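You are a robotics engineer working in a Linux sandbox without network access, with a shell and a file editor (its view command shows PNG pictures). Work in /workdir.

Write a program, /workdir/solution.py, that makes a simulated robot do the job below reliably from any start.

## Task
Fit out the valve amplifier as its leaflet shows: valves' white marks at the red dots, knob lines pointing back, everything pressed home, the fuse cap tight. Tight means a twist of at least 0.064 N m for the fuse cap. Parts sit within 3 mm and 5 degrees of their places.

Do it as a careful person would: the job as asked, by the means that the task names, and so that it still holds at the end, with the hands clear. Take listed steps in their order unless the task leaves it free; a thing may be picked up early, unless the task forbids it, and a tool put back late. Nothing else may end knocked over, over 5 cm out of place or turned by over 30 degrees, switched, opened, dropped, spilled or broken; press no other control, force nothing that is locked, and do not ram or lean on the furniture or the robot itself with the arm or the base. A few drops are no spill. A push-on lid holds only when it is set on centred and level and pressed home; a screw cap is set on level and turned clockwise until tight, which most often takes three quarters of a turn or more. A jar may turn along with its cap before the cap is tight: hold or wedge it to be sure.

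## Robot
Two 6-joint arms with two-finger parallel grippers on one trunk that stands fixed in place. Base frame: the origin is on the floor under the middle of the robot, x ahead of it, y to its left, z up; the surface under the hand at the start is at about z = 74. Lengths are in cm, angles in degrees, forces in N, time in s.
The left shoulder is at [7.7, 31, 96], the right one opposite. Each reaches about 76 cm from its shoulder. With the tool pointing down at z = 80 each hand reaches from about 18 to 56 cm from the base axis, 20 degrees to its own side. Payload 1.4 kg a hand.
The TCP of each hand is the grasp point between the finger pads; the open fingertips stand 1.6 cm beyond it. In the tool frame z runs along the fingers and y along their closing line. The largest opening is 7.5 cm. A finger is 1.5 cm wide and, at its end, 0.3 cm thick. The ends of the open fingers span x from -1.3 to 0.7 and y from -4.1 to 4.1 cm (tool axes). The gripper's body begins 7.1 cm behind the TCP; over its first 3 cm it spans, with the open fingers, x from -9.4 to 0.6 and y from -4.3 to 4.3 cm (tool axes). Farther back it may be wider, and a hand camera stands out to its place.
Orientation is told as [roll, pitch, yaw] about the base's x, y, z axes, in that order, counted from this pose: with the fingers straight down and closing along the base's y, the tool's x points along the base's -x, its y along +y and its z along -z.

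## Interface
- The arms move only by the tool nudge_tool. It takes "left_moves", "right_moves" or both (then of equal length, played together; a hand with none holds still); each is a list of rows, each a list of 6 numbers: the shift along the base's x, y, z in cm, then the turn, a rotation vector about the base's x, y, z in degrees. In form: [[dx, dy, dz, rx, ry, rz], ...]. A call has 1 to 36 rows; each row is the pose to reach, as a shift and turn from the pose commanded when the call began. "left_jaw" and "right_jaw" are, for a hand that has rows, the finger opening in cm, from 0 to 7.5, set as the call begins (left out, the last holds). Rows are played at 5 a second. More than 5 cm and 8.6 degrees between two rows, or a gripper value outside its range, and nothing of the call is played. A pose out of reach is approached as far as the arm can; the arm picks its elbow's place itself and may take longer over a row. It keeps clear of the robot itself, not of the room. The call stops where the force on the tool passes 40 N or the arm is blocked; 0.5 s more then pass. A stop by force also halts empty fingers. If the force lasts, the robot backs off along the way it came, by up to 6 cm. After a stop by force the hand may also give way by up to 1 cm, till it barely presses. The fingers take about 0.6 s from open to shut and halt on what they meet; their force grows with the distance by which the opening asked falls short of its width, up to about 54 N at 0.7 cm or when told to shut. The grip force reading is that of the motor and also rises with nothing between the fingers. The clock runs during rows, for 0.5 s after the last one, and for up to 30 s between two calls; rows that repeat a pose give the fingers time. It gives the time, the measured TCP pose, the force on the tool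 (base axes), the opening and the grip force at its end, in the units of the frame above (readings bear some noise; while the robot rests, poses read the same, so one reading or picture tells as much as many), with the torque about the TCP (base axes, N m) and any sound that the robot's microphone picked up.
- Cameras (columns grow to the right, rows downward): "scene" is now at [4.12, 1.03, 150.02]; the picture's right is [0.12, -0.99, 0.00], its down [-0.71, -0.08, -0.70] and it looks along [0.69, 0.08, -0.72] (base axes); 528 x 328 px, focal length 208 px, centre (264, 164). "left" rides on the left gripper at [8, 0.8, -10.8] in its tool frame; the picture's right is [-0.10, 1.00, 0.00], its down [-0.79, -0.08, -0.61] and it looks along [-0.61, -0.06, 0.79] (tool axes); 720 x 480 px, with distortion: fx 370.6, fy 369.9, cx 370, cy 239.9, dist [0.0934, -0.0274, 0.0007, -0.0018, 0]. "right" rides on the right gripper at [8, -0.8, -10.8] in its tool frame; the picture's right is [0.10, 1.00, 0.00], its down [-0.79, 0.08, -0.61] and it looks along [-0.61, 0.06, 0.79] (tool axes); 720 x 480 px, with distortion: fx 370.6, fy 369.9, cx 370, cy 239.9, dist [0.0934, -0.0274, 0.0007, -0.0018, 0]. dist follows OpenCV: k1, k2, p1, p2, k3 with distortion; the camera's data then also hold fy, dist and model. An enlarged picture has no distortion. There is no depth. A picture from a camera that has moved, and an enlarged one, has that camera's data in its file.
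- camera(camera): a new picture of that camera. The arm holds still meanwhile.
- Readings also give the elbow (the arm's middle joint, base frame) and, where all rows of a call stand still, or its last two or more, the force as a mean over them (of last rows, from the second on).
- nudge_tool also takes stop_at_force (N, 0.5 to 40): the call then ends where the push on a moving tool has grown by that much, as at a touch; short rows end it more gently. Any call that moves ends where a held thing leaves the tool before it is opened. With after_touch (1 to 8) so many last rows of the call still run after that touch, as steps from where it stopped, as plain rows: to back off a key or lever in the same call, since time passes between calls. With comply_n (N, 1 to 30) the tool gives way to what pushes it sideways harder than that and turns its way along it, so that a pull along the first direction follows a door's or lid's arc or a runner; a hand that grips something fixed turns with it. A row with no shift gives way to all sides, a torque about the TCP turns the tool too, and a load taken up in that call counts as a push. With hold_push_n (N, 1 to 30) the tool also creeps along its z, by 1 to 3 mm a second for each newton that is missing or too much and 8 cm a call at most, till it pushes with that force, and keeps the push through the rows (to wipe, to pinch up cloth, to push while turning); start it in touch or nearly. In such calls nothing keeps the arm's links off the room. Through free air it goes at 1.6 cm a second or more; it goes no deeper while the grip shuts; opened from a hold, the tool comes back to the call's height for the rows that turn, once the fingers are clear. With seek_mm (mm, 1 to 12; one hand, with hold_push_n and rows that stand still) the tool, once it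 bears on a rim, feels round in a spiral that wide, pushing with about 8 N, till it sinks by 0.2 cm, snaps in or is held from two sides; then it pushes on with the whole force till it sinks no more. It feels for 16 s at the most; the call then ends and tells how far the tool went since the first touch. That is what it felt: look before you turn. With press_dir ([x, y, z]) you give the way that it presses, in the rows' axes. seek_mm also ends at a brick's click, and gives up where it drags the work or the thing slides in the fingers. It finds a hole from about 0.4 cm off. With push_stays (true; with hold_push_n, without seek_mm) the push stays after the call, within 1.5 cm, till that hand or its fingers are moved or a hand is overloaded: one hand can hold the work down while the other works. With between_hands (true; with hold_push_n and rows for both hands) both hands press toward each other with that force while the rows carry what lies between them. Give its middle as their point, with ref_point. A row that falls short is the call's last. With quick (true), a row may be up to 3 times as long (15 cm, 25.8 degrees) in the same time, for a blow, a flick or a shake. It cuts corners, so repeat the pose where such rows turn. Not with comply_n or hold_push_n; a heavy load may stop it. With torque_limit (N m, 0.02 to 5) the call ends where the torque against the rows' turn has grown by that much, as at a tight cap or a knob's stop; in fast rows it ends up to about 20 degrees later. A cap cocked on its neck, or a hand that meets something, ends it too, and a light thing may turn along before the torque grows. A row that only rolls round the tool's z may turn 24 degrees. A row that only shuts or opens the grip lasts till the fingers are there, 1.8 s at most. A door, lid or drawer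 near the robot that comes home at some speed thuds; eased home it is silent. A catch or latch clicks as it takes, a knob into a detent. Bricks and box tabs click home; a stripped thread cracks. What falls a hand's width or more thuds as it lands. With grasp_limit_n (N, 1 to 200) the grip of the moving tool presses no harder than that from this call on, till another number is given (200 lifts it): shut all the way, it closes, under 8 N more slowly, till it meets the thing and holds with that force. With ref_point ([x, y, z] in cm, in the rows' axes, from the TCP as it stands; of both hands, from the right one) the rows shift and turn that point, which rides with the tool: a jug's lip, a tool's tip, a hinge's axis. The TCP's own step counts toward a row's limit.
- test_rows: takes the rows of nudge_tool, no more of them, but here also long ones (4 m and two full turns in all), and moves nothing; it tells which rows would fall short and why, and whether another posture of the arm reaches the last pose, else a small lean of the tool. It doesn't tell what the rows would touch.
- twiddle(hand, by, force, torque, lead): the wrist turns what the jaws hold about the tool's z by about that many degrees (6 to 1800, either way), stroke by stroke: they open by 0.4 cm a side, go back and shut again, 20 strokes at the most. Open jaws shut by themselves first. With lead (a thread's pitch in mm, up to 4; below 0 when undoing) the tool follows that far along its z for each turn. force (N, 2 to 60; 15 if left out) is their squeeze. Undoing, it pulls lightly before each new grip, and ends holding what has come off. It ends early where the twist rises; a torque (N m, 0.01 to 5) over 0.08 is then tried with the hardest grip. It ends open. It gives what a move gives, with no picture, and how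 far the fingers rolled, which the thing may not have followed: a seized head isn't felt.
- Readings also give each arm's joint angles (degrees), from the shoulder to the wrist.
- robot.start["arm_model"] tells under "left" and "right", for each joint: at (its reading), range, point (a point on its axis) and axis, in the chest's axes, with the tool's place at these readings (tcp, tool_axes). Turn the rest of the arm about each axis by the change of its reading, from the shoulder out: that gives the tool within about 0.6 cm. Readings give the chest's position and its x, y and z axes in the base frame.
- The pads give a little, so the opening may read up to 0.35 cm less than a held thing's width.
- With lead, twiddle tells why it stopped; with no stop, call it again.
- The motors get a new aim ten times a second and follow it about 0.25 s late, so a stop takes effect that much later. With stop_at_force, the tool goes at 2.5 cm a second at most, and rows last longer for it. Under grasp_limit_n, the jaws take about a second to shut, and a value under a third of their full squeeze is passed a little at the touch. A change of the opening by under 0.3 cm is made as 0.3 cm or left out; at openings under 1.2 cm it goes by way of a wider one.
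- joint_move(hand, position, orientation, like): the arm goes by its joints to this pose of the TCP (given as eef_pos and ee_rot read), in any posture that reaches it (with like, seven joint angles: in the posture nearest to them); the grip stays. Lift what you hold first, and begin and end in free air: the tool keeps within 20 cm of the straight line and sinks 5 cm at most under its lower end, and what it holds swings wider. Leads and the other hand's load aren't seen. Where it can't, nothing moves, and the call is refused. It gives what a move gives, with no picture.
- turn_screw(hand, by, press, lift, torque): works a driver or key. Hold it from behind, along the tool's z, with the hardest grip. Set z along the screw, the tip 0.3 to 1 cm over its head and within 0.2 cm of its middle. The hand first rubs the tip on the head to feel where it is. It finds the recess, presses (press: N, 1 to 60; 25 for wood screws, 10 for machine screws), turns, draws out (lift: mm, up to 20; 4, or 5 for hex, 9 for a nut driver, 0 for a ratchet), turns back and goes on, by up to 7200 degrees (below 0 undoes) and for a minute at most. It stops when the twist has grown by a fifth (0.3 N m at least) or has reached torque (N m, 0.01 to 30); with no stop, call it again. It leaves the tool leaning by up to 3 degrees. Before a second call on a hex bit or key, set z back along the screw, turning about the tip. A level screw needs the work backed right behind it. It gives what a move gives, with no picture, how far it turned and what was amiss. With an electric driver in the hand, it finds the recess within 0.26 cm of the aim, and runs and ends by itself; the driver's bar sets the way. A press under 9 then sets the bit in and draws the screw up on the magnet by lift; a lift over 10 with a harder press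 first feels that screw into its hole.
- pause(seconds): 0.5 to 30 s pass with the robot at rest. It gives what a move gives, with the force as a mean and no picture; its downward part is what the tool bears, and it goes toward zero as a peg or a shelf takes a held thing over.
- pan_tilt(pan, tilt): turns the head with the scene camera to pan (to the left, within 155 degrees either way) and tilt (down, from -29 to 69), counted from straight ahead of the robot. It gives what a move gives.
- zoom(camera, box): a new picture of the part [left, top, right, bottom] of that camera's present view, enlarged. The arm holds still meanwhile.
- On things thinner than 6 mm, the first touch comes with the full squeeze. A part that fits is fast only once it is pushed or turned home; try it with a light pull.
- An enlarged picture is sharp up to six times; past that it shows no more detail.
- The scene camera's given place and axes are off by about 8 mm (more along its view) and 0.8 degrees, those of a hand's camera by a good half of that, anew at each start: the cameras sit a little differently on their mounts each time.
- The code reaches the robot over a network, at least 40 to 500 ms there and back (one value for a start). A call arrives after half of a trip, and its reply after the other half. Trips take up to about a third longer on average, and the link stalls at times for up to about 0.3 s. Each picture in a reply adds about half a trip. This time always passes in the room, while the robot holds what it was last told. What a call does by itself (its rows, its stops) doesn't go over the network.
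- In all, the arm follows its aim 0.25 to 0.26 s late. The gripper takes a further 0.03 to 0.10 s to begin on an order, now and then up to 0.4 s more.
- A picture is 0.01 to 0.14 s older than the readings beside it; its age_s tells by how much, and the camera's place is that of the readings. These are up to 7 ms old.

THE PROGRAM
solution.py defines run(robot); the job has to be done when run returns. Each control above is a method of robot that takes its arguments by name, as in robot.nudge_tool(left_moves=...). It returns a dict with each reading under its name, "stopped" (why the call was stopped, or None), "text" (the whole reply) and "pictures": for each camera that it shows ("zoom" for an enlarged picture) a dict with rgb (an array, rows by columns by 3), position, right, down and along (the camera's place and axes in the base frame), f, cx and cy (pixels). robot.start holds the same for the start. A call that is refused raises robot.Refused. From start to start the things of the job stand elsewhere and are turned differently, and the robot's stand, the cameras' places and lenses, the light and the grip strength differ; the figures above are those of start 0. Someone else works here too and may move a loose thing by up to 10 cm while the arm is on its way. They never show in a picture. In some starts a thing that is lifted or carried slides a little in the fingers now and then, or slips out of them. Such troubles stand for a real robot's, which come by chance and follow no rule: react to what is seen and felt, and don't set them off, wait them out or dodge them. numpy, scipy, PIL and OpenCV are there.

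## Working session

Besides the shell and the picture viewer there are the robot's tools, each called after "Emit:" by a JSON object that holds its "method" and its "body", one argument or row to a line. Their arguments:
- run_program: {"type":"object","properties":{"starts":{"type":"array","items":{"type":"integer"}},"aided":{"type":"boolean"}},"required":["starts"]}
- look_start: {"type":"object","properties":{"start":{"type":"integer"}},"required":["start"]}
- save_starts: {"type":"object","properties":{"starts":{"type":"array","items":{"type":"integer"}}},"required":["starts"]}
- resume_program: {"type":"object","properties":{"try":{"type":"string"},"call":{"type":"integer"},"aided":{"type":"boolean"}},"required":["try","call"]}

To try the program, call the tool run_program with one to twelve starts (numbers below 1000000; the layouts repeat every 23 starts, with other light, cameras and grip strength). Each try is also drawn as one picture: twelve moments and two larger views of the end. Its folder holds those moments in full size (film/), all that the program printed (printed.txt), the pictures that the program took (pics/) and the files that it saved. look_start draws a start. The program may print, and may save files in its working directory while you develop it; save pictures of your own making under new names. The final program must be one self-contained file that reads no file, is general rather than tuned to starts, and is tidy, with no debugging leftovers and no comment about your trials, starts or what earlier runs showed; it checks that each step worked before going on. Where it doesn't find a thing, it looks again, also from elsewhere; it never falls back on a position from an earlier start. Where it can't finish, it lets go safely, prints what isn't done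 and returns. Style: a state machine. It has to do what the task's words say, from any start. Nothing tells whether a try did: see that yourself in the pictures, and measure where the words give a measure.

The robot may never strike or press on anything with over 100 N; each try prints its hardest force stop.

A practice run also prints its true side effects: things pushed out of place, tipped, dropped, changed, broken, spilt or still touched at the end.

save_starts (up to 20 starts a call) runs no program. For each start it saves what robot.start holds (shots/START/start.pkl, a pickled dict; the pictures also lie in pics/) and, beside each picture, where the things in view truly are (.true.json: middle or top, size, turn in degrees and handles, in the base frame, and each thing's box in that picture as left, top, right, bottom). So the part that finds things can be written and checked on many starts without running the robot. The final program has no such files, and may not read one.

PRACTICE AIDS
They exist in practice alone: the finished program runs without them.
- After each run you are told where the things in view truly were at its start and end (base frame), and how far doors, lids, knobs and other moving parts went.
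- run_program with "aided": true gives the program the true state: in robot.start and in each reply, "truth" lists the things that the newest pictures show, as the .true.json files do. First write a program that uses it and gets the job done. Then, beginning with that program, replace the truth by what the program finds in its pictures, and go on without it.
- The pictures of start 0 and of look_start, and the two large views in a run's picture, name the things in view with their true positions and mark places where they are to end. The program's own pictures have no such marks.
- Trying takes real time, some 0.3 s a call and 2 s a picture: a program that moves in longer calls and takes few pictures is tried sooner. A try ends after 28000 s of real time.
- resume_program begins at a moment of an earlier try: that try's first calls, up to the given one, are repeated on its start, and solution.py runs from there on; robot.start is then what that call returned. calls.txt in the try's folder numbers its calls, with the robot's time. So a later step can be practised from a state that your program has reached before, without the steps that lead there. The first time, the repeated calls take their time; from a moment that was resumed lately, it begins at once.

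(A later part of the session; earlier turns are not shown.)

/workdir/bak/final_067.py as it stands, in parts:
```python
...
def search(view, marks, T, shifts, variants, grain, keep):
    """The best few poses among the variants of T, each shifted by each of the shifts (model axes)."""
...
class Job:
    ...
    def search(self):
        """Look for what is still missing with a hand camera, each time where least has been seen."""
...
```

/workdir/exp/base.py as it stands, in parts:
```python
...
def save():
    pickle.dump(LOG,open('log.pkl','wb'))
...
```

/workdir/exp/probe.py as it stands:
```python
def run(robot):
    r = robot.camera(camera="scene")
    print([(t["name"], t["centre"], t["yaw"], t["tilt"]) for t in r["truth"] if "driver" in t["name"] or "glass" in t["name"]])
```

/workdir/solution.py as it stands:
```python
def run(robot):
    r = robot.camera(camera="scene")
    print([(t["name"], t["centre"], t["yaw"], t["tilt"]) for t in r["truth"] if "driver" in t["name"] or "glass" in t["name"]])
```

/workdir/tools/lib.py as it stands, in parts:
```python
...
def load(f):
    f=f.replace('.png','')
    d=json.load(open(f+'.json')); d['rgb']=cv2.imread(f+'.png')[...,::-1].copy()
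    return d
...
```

Emit:
{"method": "resume_program", "body": {
  "try": "067_start235",
  "call": 196,
  "aided": true
}}

```text
start 235: the program ran to its end; ended at 268 s after 1 calls; force stops 0; side effects: none; picture: runs/077_start235/film.png
truly, at the start (base frame, cm): glass fuse middle [53.6, 21.3, 76.0], turned -94.0 degrees; small driver valve middle [47.3, -26.0, 79.0], turned -49.0 degrees; black output valve middle [47.8, -18.8, 79.9], turned -64.0 degrees; black output valve middle [54.5, -26.5, 79.9], turned -134.0 degrees; red rectifier valve middle [55.0, -19.3, 79.6], turned -114.0 degrees; valve shield middle [68.3, 20.1, 78.8], turned -76.0 degrees; large knob middle [36.3, 10.3, 74.9], turned -39.0 degrees; small knob middle [57.4, -34.3, 74.9], turned -157.0 degrees; valve amplifier middle [54.0, 2.0, 79.7], turned -90.0 degrees; fuse block middle [53.6, 21.3, 74.8], turned -94.0 degrees; black key middle [48.2, 34.0, 75.3], turned -89.0 degrees; white f key middle [50.7, 39.0, 74.8], turned -91.0 degrees; valve block middle [51.2, -22.7, 75.0], turned -94.0 degrees; black key middle [60.0, 34.0, 75.3], turned -88.0 degrees; white high c key middle [50.7, 44.4, 74.8], turned -91.0 degrees
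truly, at the end (base frame, cm): glass fuse middle [53.6, 21.3, 76.0], turned -94.0 degrees; small driver valve middle [53.8, 10.8, 83.9], turned -90.0 degrees; black output valve middle [53.8, -1.1, 84.9], turned -90.0 degrees; black output valve middle [53.8, 4.7, 84.9], turned -90.0 degrees; red rectifier valve middle [53.8, -6.9, 84.6], turned -90.0 degrees; valve shield middle [68.3, 20.1, 78.8], turned -76.0 degrees; fuse cap middle [53.7, 29.4, 75.1], turned -83.0 degrees; large knob middle [36.3, 10.3, 74.9], turned -39.0 degrees; small knob middle [57.4, -34.3, 74.9], turned -157.0 degrees; black key middle [48.2, 34.0, 75.3], turned -89.0 degrees; white f key middle [50.7, 39.0, 74.8], turned -91.0 degrees; white high c key middle [50.7, 44.4, 74.8], turned -91.0 degrees; white d key middle [50.7, 49.8, 74.8], turned -92.0 degrees; white a key middle [50.7, 55.2, 74.8], turned -92.0 degrees; valve block middle [51.0, -22.7, 75.0], turned -94.0 degrees; fuse block middle [53.6, 21.3, 74.8], turned -94.0 degrees
[('glass fuse', [53.6, 21.3, 76.0], -94.0, 0), ('small driver valve', [53.8, 10.8, 83.9], -90.0, 1)]
```

Emit:
{"method": "resume_program", "body": {
  "try": "067_start236",
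  "call": 209,
  "aided": true
}}

```text
start 236: the program ran to its end; ended at 309 s after 1 calls; force stops 0; side effects: none; picture: runs/078_start236/film.png
truly, at the start (base frame, cm): small driver valve middle [48.1, -26.2, 79.0], turned -46.0 degrees; black output valve middle [48.2, -19.0, 79.9], turned -61.0 degrees; black output valve middle [55.3, -26.3, 79.9], turned -131.0 degrees; red rectifier valve middle [55.4, -19.1, 79.6], turned -111.0 degrees; valve shield middle [63.0, 22.0, 78.8], turned -56.0 degrees; fuse cap middle [43.0, 20.0, 75.1], turned -118.0 degrees; large knob middle [36.0, 17.2, 74.9], turned -48.0 degrees; small knob middle [36.0, -23.1, 74.9], turned -107.0 degrees; black key middle [48.2, 34.0, 75.3], turned -89.0 degrees; white high c key middle [50.7, 44.4, 74.8], turned -91.0 degrees; white f key middle [50.7, 39.0, 74.8], turned -91.0 degrees; white d key middle [50.7, 49.8, 74.8], turned -92.0 degrees; white a key middle [50.7, 55.2, 74.8], turned -92.0 degrees; black key middle [60.0, 34.0, 75.3], turned -88.0 degrees; fuse block middle [52.0, 20.1, 74.8], turned -88.0 degrees; valve block middle [51.7, -22.6, 75.0], turned -91.0 degrees
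truly, at the end (base frame, cm): small driver valve middle [53.7, 10.8, 83.9], turned -90.0 degrees; black output valve middle [53.8, -1.1, 84.9], turned -90.0 degrees; black output valve middle [53.8, 4.7, 84.9], turned -90.0 degrees; red rectifier valve middle [53.8, -6.9, 84.6], turned -90.0 degrees; valve shield middle [63.0, 22.0, 78.8], turned -56.0 degrees; fuse cap middle [43.0, 20.0, 75.1], turned -118.0 degrees; large knob middle [36.0, 17.2, 74.9], turned -48.0 degrees; small knob middle [36.0, -23.1, 74.9], turned -107.0 degrees; black key middle [48.2, 34.0, 75.3], turned -89.0 degrees; white high c key middle [50.7, 44.4, 74.8], turned -91.0 degrees; white f key middle [50.7, 39.0, 74.8], turned -91.0 degrees; white d key middle [50.7, 49.8, 74.8], turned -92.0 degrees; white a key middle [50.7, 55.2, 74.8], turned -92.0 degrees; valve block middle [51.6, -22.6, 75.0], turned -91.0 degrees; black key middle [60.0, 34.0, 75.3], turned -88.0 degrees; fuse block middle [52.0, 20.1, 74.8], turned -88.0 degrees
[('small driver valve', [53.7, 10.8, 83.9], -90.0, 1)]
```

Emit:
{"method": "resume_program", "body": {
  "try": "067_start237",
  "call": 200,
  "aided": true
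}}

```text
start 237: the program ran to its end; ended at 263 s after 1 calls; force stops 0; side effects: none; picture: runs/079_start237/film.png
truly, at the start (base frame, cm): small driver valve middle [49.7, -24.4, 79.0], turned -33.0 degrees; black output valve middle [48.2, -17.4, 79.9], turned -48.0 degrees; black output valve middle [56.7, -22.9, 79.9], turned -118.0 degrees; red rectifier valve middle [55.3, -15.9, 79.6], turned -98.0 degrees; valve shield middle [62.3, 22.7, 78.8], turned -126.0 degrees; fuse cap middle [48.4, 21.3, 75.1], turned -113.0 degrees; large knob middle [42.6, 21.0, 74.9], turned -16.0 degrees; small knob middle [38.4, -28.9, 74.9], turned -125.0 degrees; white d key middle [50.7, 49.8, 74.8], turned -92.0 degrees; white high c key middle [50.7, 44.4, 74.8], turned -91.0 degrees; black key middle [48.2, 34.0, 75.3], turned -89.0 degrees; white f key middle [50.7, 39.0, 74.8], turned -91.0 degrees; white a key middle [50.7, 55.2, 74.8], turned -92.0 degrees; black key middle [60.0, 34.0, 75.3], turned -88.0 degrees; fuse block middle [54.8, 21.0, 74.8], turned -92.0 degrees
truly, at the end (base frame, cm): small driver valve middle [53.8, 10.8, 83.9], turned -90.0 degrees; black output valve middle [53.8, -1.1, 84.9], turned -90.0 degrees; black output valve middle [53.8, 4.7, 84.9], turned -90.0 degrees; red rectifier valve middle [53.7, -6.9, 84.6], turned -90.0 degrees; valve shield middle [62.3, 22.7, 78.8], turned -126.0 degrees; fuse cap middle [48.4, 21.3, 75.1], turned -113.0 degrees; large knob middle [42.6, 21.0, 74.9], turned -16.0 degrees; small knob middle [38.4, -28.9, 74.9], turned -125.0 degrees; black key middle [48.2, 34.0, 75.3], turned -89.0 degrees; white f key middle [50.7, 39.0, 74.8], turned -91.0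 degrees; white high c key middle [50.7, 44.4, 74.8], turned -91.0 degrees; white d key middle [50.7, 49.8, 74.8], turned -92.0 degrees; white a key middle [50.7, 55.2, 74.8], turned -92.0 degrees; black key middle [60.0, 34.0, 75.3], turned -88.0 degrees; fuse block middle [54.8, 21.0, 74.8], turned -92.0 degrees; valve block middle [52.3, -20.2, 75.0], turned -78.0 degrees
[('small driver valve', [53.8, 10.8, 83.9], -90.0, 0)]
```

Emit:
{"method": "resume_program", "body": {
  "try": "067_start239",
  "call": 200,
  "aided": true
}}

```text
start 239: the program ran to its end; ended at 302 s after 1 calls; force stops 0; side effects: none; picture: runs/080_start239/film.png
truly, at the start (base frame, cm): small driver valve middle [46.1, -26.6, 79.0], turned -44.0 degrees; black output valve middle [45.9, -19.4, 79.9], turned -59.0 degrees; black output valve middle [53.3, -26.4, 79.9], turned -129.0 degrees; red rectifier valve middle [53.1, -19.2, 79.6], turned -109.0 degrees; valve shield middle [64.9, 24.3, 78.8], turned -70.0 degrees; fuse cap middle [46.0, 27.8, 75.1], turned -72.0 degrees; large knob middle [44.6, 21.4, 74.9], turned -56.0 degrees; small knob middle [38.9, -28.9, 74.9], turned -154.0 degrees; white d key middle [50.7, 49.8, 74.8], turned -92.0 degrees; white high c key middle [50.7, 44.4, 74.8], turned -91.0 degrees; black key middle [48.2, 34.0, 75.3], turned -89.0 degrees; white f key middle [50.7, 39.0, 74.8], turned -91.0 degrees; white a key middle [50.7, 55.2, 74.8], turned -92.0 degrees; black key middle [60.0, 34.0, 75.3], turned -88.0 degrees; valve block middle [49.6, -22.9, 75.0], turned -89.0 degrees; fuse block middle [58.4, 25.4, 74.8], turned -97.0 degrees
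truly, at the end (base frame, cm): small driver valve middle [53.8, 10.8, 83.9], turned -90.0 degrees; black output valve middle [53.8, -1.1, 84.9], turned -90.0 degrees; black output valve middle [53.8, 4.7, 84.9], turned -90.0 degrees; red rectifier valve middle [53.8, -6.9, 84.6], turned -90.0 degrees; valve shield middle [64.9, 24.3, 78.8], turned -70.0 degrees; fuse cap middle [46.0, 27.8, 75.1], turned -72.0 degrees; large knob middle [44.6, 21.4, 74.9], turned -56.0 degrees; small knob middle [38.9, -28.9, 74.9], turned -154.0 degrees; white d key middle [50.7, 49.8, 74.8], turned -92.0 degrees; white high c key middle [50.7, 44.4, 74.8], turned -91.0 degrees; black key middle [48.2, 34.0, 75.3], turned -89.0 degrees; white f key middle [50.7, 39.0, 74.8], turned -91.0 degrees; white a key middle [50.7, 55.2, 74.8], turned -92.0 degrees; valve block middle [49.5, -22.9, 75.0], turned -89.0 degrees; black key middle [60.0, 34.0, 75.3], turned -88.0 degrees; fuse block middle [58.4, 25.4, 74.8], turned -97.0 degrees
[('small driver valve', [53.8, 10.8, 83.9], -90.0, 0)]
```

```bash
cd /workdir && cp bak/final_067.py solution.py && wc -l solution.py
python - <<'E'
import glob,json,re,os,numpy as np
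from PIL import Image, ImageDraw
seat={'241':(29.3,-38.5),'243':(38.5,29.3)}
tiles=[]
for d in sorted(glob.glob('runs/067_start*')):
    s=d[-3:]
    calls=[l.split() for l in open(d+'/calls.txt')]
    pans=[int(c[0]) for c in calls if c[3]=='pan_tilt']
    n=pans[8]   # survey after the fuse
    # pictures are numbered in order; count picture-giving calls up to n
    files=sorted(glob.glob(d+'/pics/*.png'))
    scenes=[f for f in files if f.endswith('_scene.png') and not os.path.basename(f).startswith('000')]
    k=int(os.path.basename(scenes[8])[:3])
    # last hand picture before that survey
    hands=[f for f in files if re.search('_(left|right).png',f) and int(os.path.basename(f)[:3])<k]
    f=hands[-1]
    j=json.load(open(f[:-4]+'.json'))
    if s=='230': print(j.keys(), len(scenes), len(pans))
    im=Image.open(f).convert('RGB')
    P=np.array([*seat.get(s,(48.0,-6.5)),81.5])-np.array(j['position'])
    z=P@j['along']; u=j['cx']+j['f']*(P@j['right'])/z; v=j['cy']+j['f']*(P@j['down'])/z
    t=im.crop((int(u-75),int(v-75),int(u+75),int(v+75))).resize((300,300),Image.LANCZOS)
    ImageDraw.Draw(t).text((4,4),s+' '+os.path.basename(f),fill='yellow'); tiles.append(t)
M=Image.new('RGB',(1200,900))
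for i,t in enumerate(tiles): M.paste(t,(i%4*300,i//4*300))
M.save('/tmp/fuses067.png')
E
```

```text
2438 solution.py
dict_keys(['position', 'right', 'down', 'along', 'f', 'cx', 'cy', 'fy', 'dist', 'model', 'age_s']) 11 11
```

View /tmp/fuses067.png

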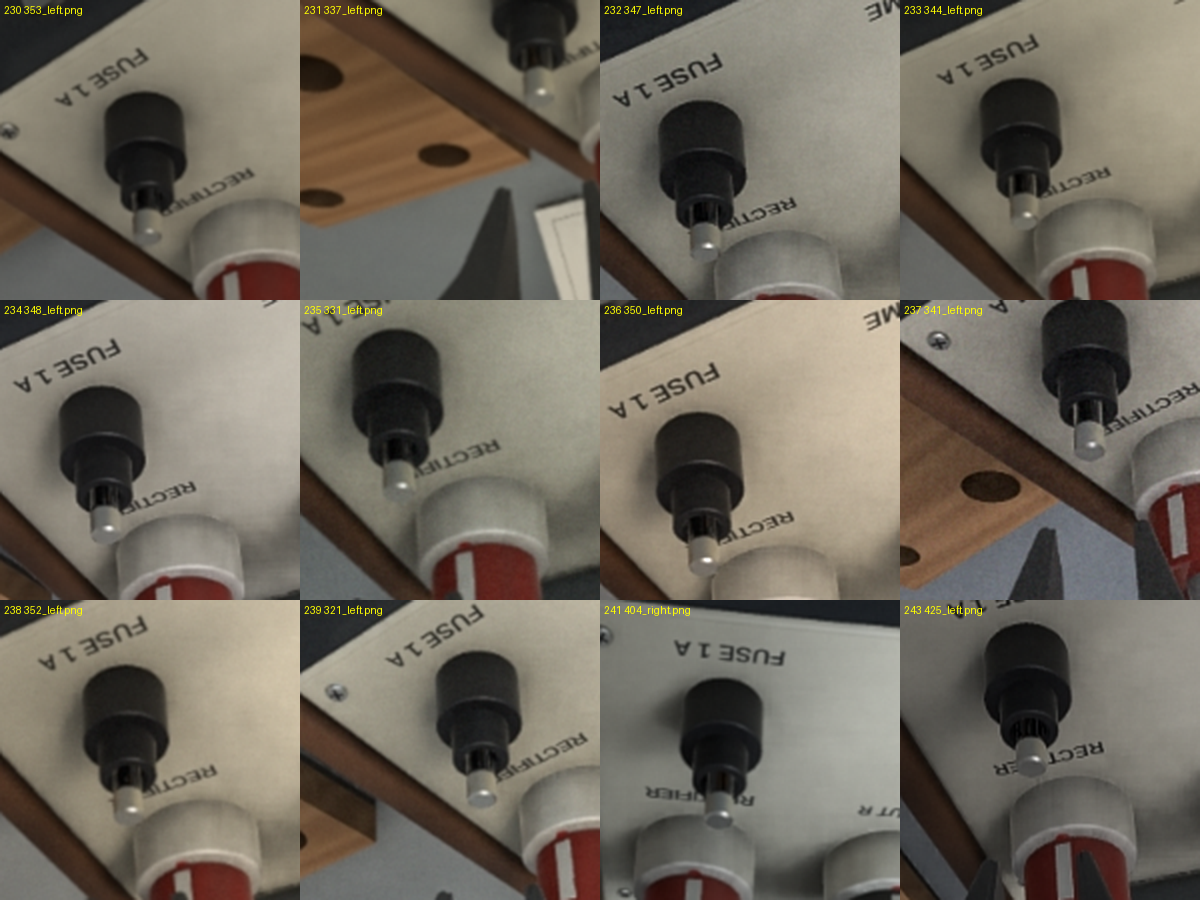

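```bash
cd /workdir && cp exp/probe.py solution.py && grep -n "def bear" -A32 src/arm.py
```

```text
296:    def bear(self, force, point, attitude, rock=0.0):
297-        """Press a point of the tool down, the hand turned as in the pose attitude, and rock the hand about that point.
298-
299-        Rocking ends at a snap, as it would twist a part that is fast. The robot ends a very firm push as a stop."""
300-        pivot = apply(self.tool, point)
301-
302-        def pressing(lean):
303-            R = rot(lean) @ attitude[:3, :3]
304-            q = self.posture(pose(pivot - R @ point, R))
305-            return q + self.wind_up(q, force, point)
306-
307-        with contextlib.suppress(Stopped):
308-            self.glide([pressing(np.zeros(3))], pace=1.25, rest=1)
309-            for leans in np.split(circle(rock, 0.0, 12), 6) * (2 if rock else 0):
310-                if not self.link.snapped():
311-                    self.play([self.kinematics.frames(pressing(lean))[2] for lean in leans])
312-
313-    def feel_for_hole(self):
314-        """Press lightly down and round, until what the hand holds sinks in."""
315-        with contextlib.suppress(Stopped):
316-            self.play([self.command] * 2, hold_push_n=6, seek_mm=5, press_dir=[0, 0, -1])
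317-            self.anchor()
318-
319-    def relax(self):
320-        """Take the push off whatever the hand touches."""
321-        for _ in range(2):
322-            self.glide([self.joints], pace=0.5, rest=1)
323-
324-    def grip(self, opening, rows=4, **options):
325-        self.play([self.command] * rows, jaw=opening, **options)
326-
327-
328-class Link:
```

Emit:
{"method": "resume_program", "body": {
  "try": "067_start232",
  "call": 100,
  "aided": true
}}

```text
start 232: the program ran to its end; ended at 150 s after 1 calls; force stops 1, the hardest at 40 N; side effects: amp triode a is still touched; picture: runs/081_start232/film.png
truly, at the start (base frame, cm): small driver valve middle [46.5, -26.2, 79.0], turned -31.0 degrees; black output valve middle [44.8, -19.2, 79.9], turned -46.0 degrees; black output valve middle [53.5, -24.4, 79.9], turned -116.0 degrees; red rectifier valve middle [51.8, -17.4, 79.6], turned -96.0 degrees; valve shield middle [63.8, 21.8, 78.8], turned -102.0 degrees; fuse cap middle [37.4, 20.3, 75.1], turned -62.0 degrees; large knob middle [49.3, 20.7, 74.9], turned -29.0 degrees; small knob middle [56.8, -34.0, 74.9], turned -163.0 degrees; black key middle [48.2, 34.0, 75.3], turned -89.0 degrees; white high c key middle [50.7, 44.4, 74.8], turned -91.0 degrees; white f key middle [50.7, 39.0, 74.8], turned -91.0 degrees; white d key middle [50.7, 49.8, 74.8], turned -92.0 degrees; white a key middle [50.7, 55.2, 74.8], turned -92.0 degrees; black key middle [60.0, 34.0, 75.3], turned -88.0 degrees; valve block middle [49.1, -21.8, 75.0], turned -76.0 degrees; fuse block middle [56.9, 21.5, 74.8], turned -117.0 degrees
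truly, at the end (base frame, cm): black output valve middle [53.8, -1.1, 85.4], turned -90.0 degrees; black output valve middle [53.5, -24.4, 79.9], turned -116.0 degrees; red rectifier valve middle [53.8, -6.9, 84.6], turned -90.0 degrees; valve shield middle [63.8, 21.8, 78.8], turned -102.0 degrees; fuse cap middle [37.4, 20.3, 75.1], turned -62.0 degrees; large knob middle [49.3, 20.7, 74.9], turned -29.0 degrees; valve amplifier middle [54.0, 2.0, 79.7], turned -90.0 degrees; valve block middle [49.1, -21.8, 75.0], turned -76.0 degrees; amplifier leaflet middle [79.8, -3.2, 87.3], turned -88.0 degrees; fuse block middle [56.9, 21.5, 74.8], turned -117.0 degrees; black key middle [48.2, 34.0, 75.3], turned -89.0 degrees; white high c key middle [50.7, 44.4, 74.8], turned -91.0 degrees; white f key middle [50.7, 39.0, 74.8], turned -91.0 degrees; white d key middle [50.7, 49.8, 74.8], turned -92.0 degrees; white a key middle [50.7, 55.2, 74.8], turned -92.0 degrees; black key middle [60.0, 34.0, 75.3], turned -88.0 degrees
[('small driver valve', [46.5, -26.2, 79.0], -31.0, 0)]
```

Emit:
{"method": "resume_program", "body": {
  "try": "067_start232",
  "call": 139,
  "aided": true
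}}

```text
start 232: the program ran to its end; ended at 218 s after 1 calls; force stops 0; side effects: amp triode b is still touched; picture: runs/082_start232/film.png
truly, at the start (base frame, cm): small driver valve middle [46.5, -26.2, 79.0], turned -31.0 degrees; black output valve middle [44.8, -19.2, 79.9], turned -46.0 degrees; black output valve middle [53.5, -24.4, 79.9], turned -116.0 degrees; red rectifier valve middle [51.8, -17.4, 79.6], turned -96.0 degrees; valve shield middle [63.8, 21.8, 78.8], turned -102.0 degrees; fuse cap middle [37.4, 20.3, 75.1], turned -62.0 degrees; large knob middle [49.3, 20.7, 74.9], turned -29.0 degrees; small knob middle [56.8, -34.0, 74.9], turned -163.0 degrees; black key middle [48.2, 34.0, 75.3], turned -89.0 degrees; white high c key middle [50.7, 44.4, 74.8], turned -91.0 degrees; white f key middle [50.7, 39.0, 74.8], turned -91.0 degrees; white d key middle [50.7, 49.8, 74.8], turned -92.0 degrees; white a key middle [50.7, 55.2, 74.8], turned -92.0 degrees; black key middle [60.0, 34.0, 75.3], turned -88.0 degrees; valve block middle [49.1, -21.8, 75.0], turned -76.0 degrees; fuse block middle [56.9, 21.5, 74.8], turned -117.0 degrees
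truly, at the end (base frame, cm): glass fuse middle [56.9, 21.5, 76.0], turned -117.0 degrees; black output valve middle [53.8, -1.1, 84.9], turned -90.0 degrees; black output valve middle [53.9, 4.8, 85.4], turned -90.0 degrees; red rectifier valve middle [53.8, -6.9, 84.6], turned -90.0 degrees; valve shield middle [63.8, 21.8, 78.8], turned -102.0 degrees; fuse cap middle [37.4, 20.3, 75.1], turned -62.0 degrees; large knob middle [49.3, 20.7, 74.9], turned -29.0 degrees; valve amplifier middle [54.0, 2.0, 79.7], turned -90.0 degrees; fuse block middle [56.9, 21.5, 74.8], turned -117.0 degrees; amplifier leaflet middle [79.8, -3.2, 87.3], turned -88.0 degrees; valve block middle [49.0, -21.9, 75.0], turned -76.0 degrees; black key middle [48.2, 34.0, 75.3], turned -89.0 degrees; black key middle [60.0, 34.0, 75.3], turned -88.0 degrees; white high c key middle [50.7, 44.4, 74.8], turned -91.0 degrees; white f key middle [50.7, 39.0, 74.8], turned -91.0 degrees; white d key middle [50.7, 49.8, 74.8], turned -92.0 degrees
[]
```

Emit:
{"method": "resume_program", "body": {
  "try": "067_start232",
  "call": 58,
  "aided": true
}}

```text
start 232: the program ran to its end; ended at 82 s after 1 calls; force stops 0; side effects: amp rectifier is still touched; picture: runs/083_start232/film.png
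truly, at the start (base frame, cm): small driver valve middle [46.5, -26.2, 79.0], turned -31.0 degrees; black output valve middle [44.8, -19.2, 79.9], turned -46.0 degrees; black output valve middle [53.5, -24.4, 79.9], turned -116.0 degrees; red rectifier valve middle [51.8, -17.4, 79.6], turned -96.0 degrees; valve shield middle [63.8, 21.8, 78.8], turned -102.0 degrees; fuse cap middle [37.4, 20.3, 75.1], turned -62.0 degrees; large knob middle [49.3, 20.7, 74.9], turned -29.0 degrees; small knob middle [56.8, -34.0, 74.9], turned -163.0 degrees; black key middle [48.2, 34.0, 75.3], turned -89.0 degrees; white high c key middle [50.7, 44.4, 74.8], turned -91.0 degrees; white f key middle [50.7, 39.0, 74.8], turned -91.0 degrees; white d key middle [50.7, 49.8, 74.8], turned -92.0 degrees; white a key middle [50.7, 55.2, 74.8], turned -92.0 degrees; black key middle [60.0, 34.0, 75.3], turned -88.0 degrees; valve block middle [49.1, -21.8, 75.0], turned -76.0 degrees; fuse block middle [56.9, 21.5, 74.8], turned -117.0 degrees
truly, at the end (base frame, cm): glass fuse middle [56.9, 21.5, 76.0], turned -117.0 degrees; small driver valve middle [46.5, -26.2, 79.0], turned -31.0 degrees; black output valve middle [44.7, -19.2, 79.9], turned -46.0 degrees; black output valve middle [53.5, -24.4, 79.9], turned -116.0 degrees; red rectifier valve middle [53.8, -6.9, 85.1], turned -90.0 degrees; valve shield middle [63.8, 21.8, 78.8], turned -102.0 degrees; fuse cap middle [37.4, 20.3, 75.1], turned -62.0 degrees; large knob middle [49.3, 20.7, 74.9], turned -29.0 degrees; valve amplifier middle [54.0, 2.0, 79.7], turned -90.0 degrees; valve block middle [49.1, -21.8, 75.0], turned -76.0 degrees; amplifier leaflet middle [79.8, -3.2, 87.3], turned -88.0 degrees; fuse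 block middle [56.9, 21.5, 74.8], turned -117.0 degrees; black key middle [48.2, 34.0, 75.3], turned -89.0 degrees; white high c key middle [50.7, 44.4, 74.8], turned -91.0 degrees; white f key middle [50.7, 39.0, 74.8], turned -91.0 degrees; white d key middle [50.7, 49.8, 74.8], turned -92.0 degrees
[('small driver valve', [46.5, -26.2, 79.0], -31.0, 0)]
```

Emit:
{"method": "resume_program", "body": {
  "try": "067_start232",
  "call": 59,
  "aided": true
}}

```text
start 232: the program ran to its end; ended at 83 s after 1 calls; force stops 1, the hardest at 40 N; side effects: amp rectifier is still touched; picture: runs/084_start232/film.png
truly, at the start (base frame, cm): small driver valve middle [46.5, -26.2, 79.0], turned -31.0 degrees; black output valve middle [44.8, -19.2, 79.9], turned -46.0 degrees; black output valve middle [53.5, -24.4, 79.9], turned -116.0 degrees; red rectifier valve middle [51.8, -17.4, 79.6], turned -96.0 degrees; valve shield middle [63.8, 21.8, 78.8], turned -102.0 degrees; fuse cap middle [37.4, 20.3, 75.1], turned -62.0 degrees; large knob middle [49.3, 20.7, 74.9], turned -29.0 degrees; small knob middle [56.8, -34.0, 74.9], turned -163.0 degrees; black key middle [48.2, 34.0, 75.3], turned -89.0 degrees; white high c key middle [50.7, 44.4, 74.8], turned -91.0 degrees; white f key middle [50.7, 39.0, 74.8], turned -91.0 degrees; white d key middle [50.7, 49.8, 74.8], turned -92.0 degrees; white a key middle [50.7, 55.2, 74.8], turned -92.0 degrees; black key middle [60.0, 34.0, 75.3], turned -88.0 degrees; valve block middle [49.1, -21.8, 75.0], turned -76.0 degrees; fuse block middle [56.9, 21.5, 74.8], turned -117.0 degrees
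truly, at the end (base frame, cm): glass fuse middle [56.9, 21.5, 76.0], turned -117.0 degrees; small driver valve middle [46.5, -26.2, 79.0], turned -31.0 degrees; black output valve middle [44.7, -19.2, 79.9], turned -46.0 degrees; black output valve middle [53.5, -24.4, 79.9], turned -116.0 degrees; red rectifier valve middle [53.8, -6.9, 84.6], turned -90.0 degrees; valve shield middle [63.8, 21.8, 78.8], turned -102.0 degrees; fuse cap middle [37.4, 20.3, 75.1], turned -62.0 degrees; large knob middle [49.3, 20.7, 74.9], turned -29.0 degrees; valve amplifier middle [54.0, 2.0, 79.7], turned -90.0 degrees; valve block middle [49.1, -21.8, 75.0], turned -76.0 degrees; amplifier leaflet middle [79.8, -3.2, 87.3], turned -88.0 degrees; fuse block middle [56.9, 21.5, 74.8], turned -117.0 degrees; black key middle [48.2, 34.0, 75.3], turned -89.0 degrees; white high c key middle [50.7, 44.4, 74.8], turned -91.0 degrees; white f key middle [50.7, 39.0, 74.8], turned -91.0 degrees; white d key middle [50.7, 49.8, 74.8], turned -92.0 degrees
[('glass fuse', [56.9, 21.5, 76.0], -117.0, 0), ('small driver valve', [46.5, -26.2, 79.0], -31.0, 0)]
```

```bash
cd /workdir && cp bak/final_067.py solution.py && cmp solution.py runs/067_start243/solution.py && echo "identical to the program tried in run 067" && python3 -m py_compile solution.py && wc -l solution.py; sed -n 1,22p solution.py; echo ...; tail -4 solution.py; echo "--- leftovers:"; grep -n -E "open\(|np\.load|pickle|imread|imwrite|truth|\.save\(|start [0-9]|TODO|debug" solution.py; echo "--- prints:"; grep -n "print(" solution.py
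```

```text
identical to the program tried in run 067
2438 solution.py
"""Fits out the valve amplifier in the leaflet's order: four valves, the shield, the fuse, its cap and two knobs.

Things are found by their colours and measured by fitting models of their edges to the pictures. Each picture of a
hand camera also corrects a running estimate of where that hand truly is. The job itself is the state machine Job:

    prepare -> find_amplifier -> survey -> search -> choose (-> inspect) -> approach -> reach -> grasp -> lift
    -> carry -> align -> insert (-> back_off) -> press | slide | lower | set_on -> screw (-> regrip)
    -> release -> check (-> retake) -> survey ... -> finish

A step that fails leads to recover, which gets clear and tries again, if need be by way of set_aside.
Lengths are in cm, angles in degrees and forces in N.
"""
import collections
import contextlib
import itertools
import math

import cv2
import numpy as np
from scipy import ndimage, special
from scipy.spatial.transform import Rotation

...


def run(robot):
    Job(robot).run()
--- leftovers:
--- prints:
1913:                print(f"{self.part.name if self.part else 'at the outset'}: {trouble}")
1919:        print("Not fitted: " + ", ".join(left) if left else "All parts are fitted.")
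```

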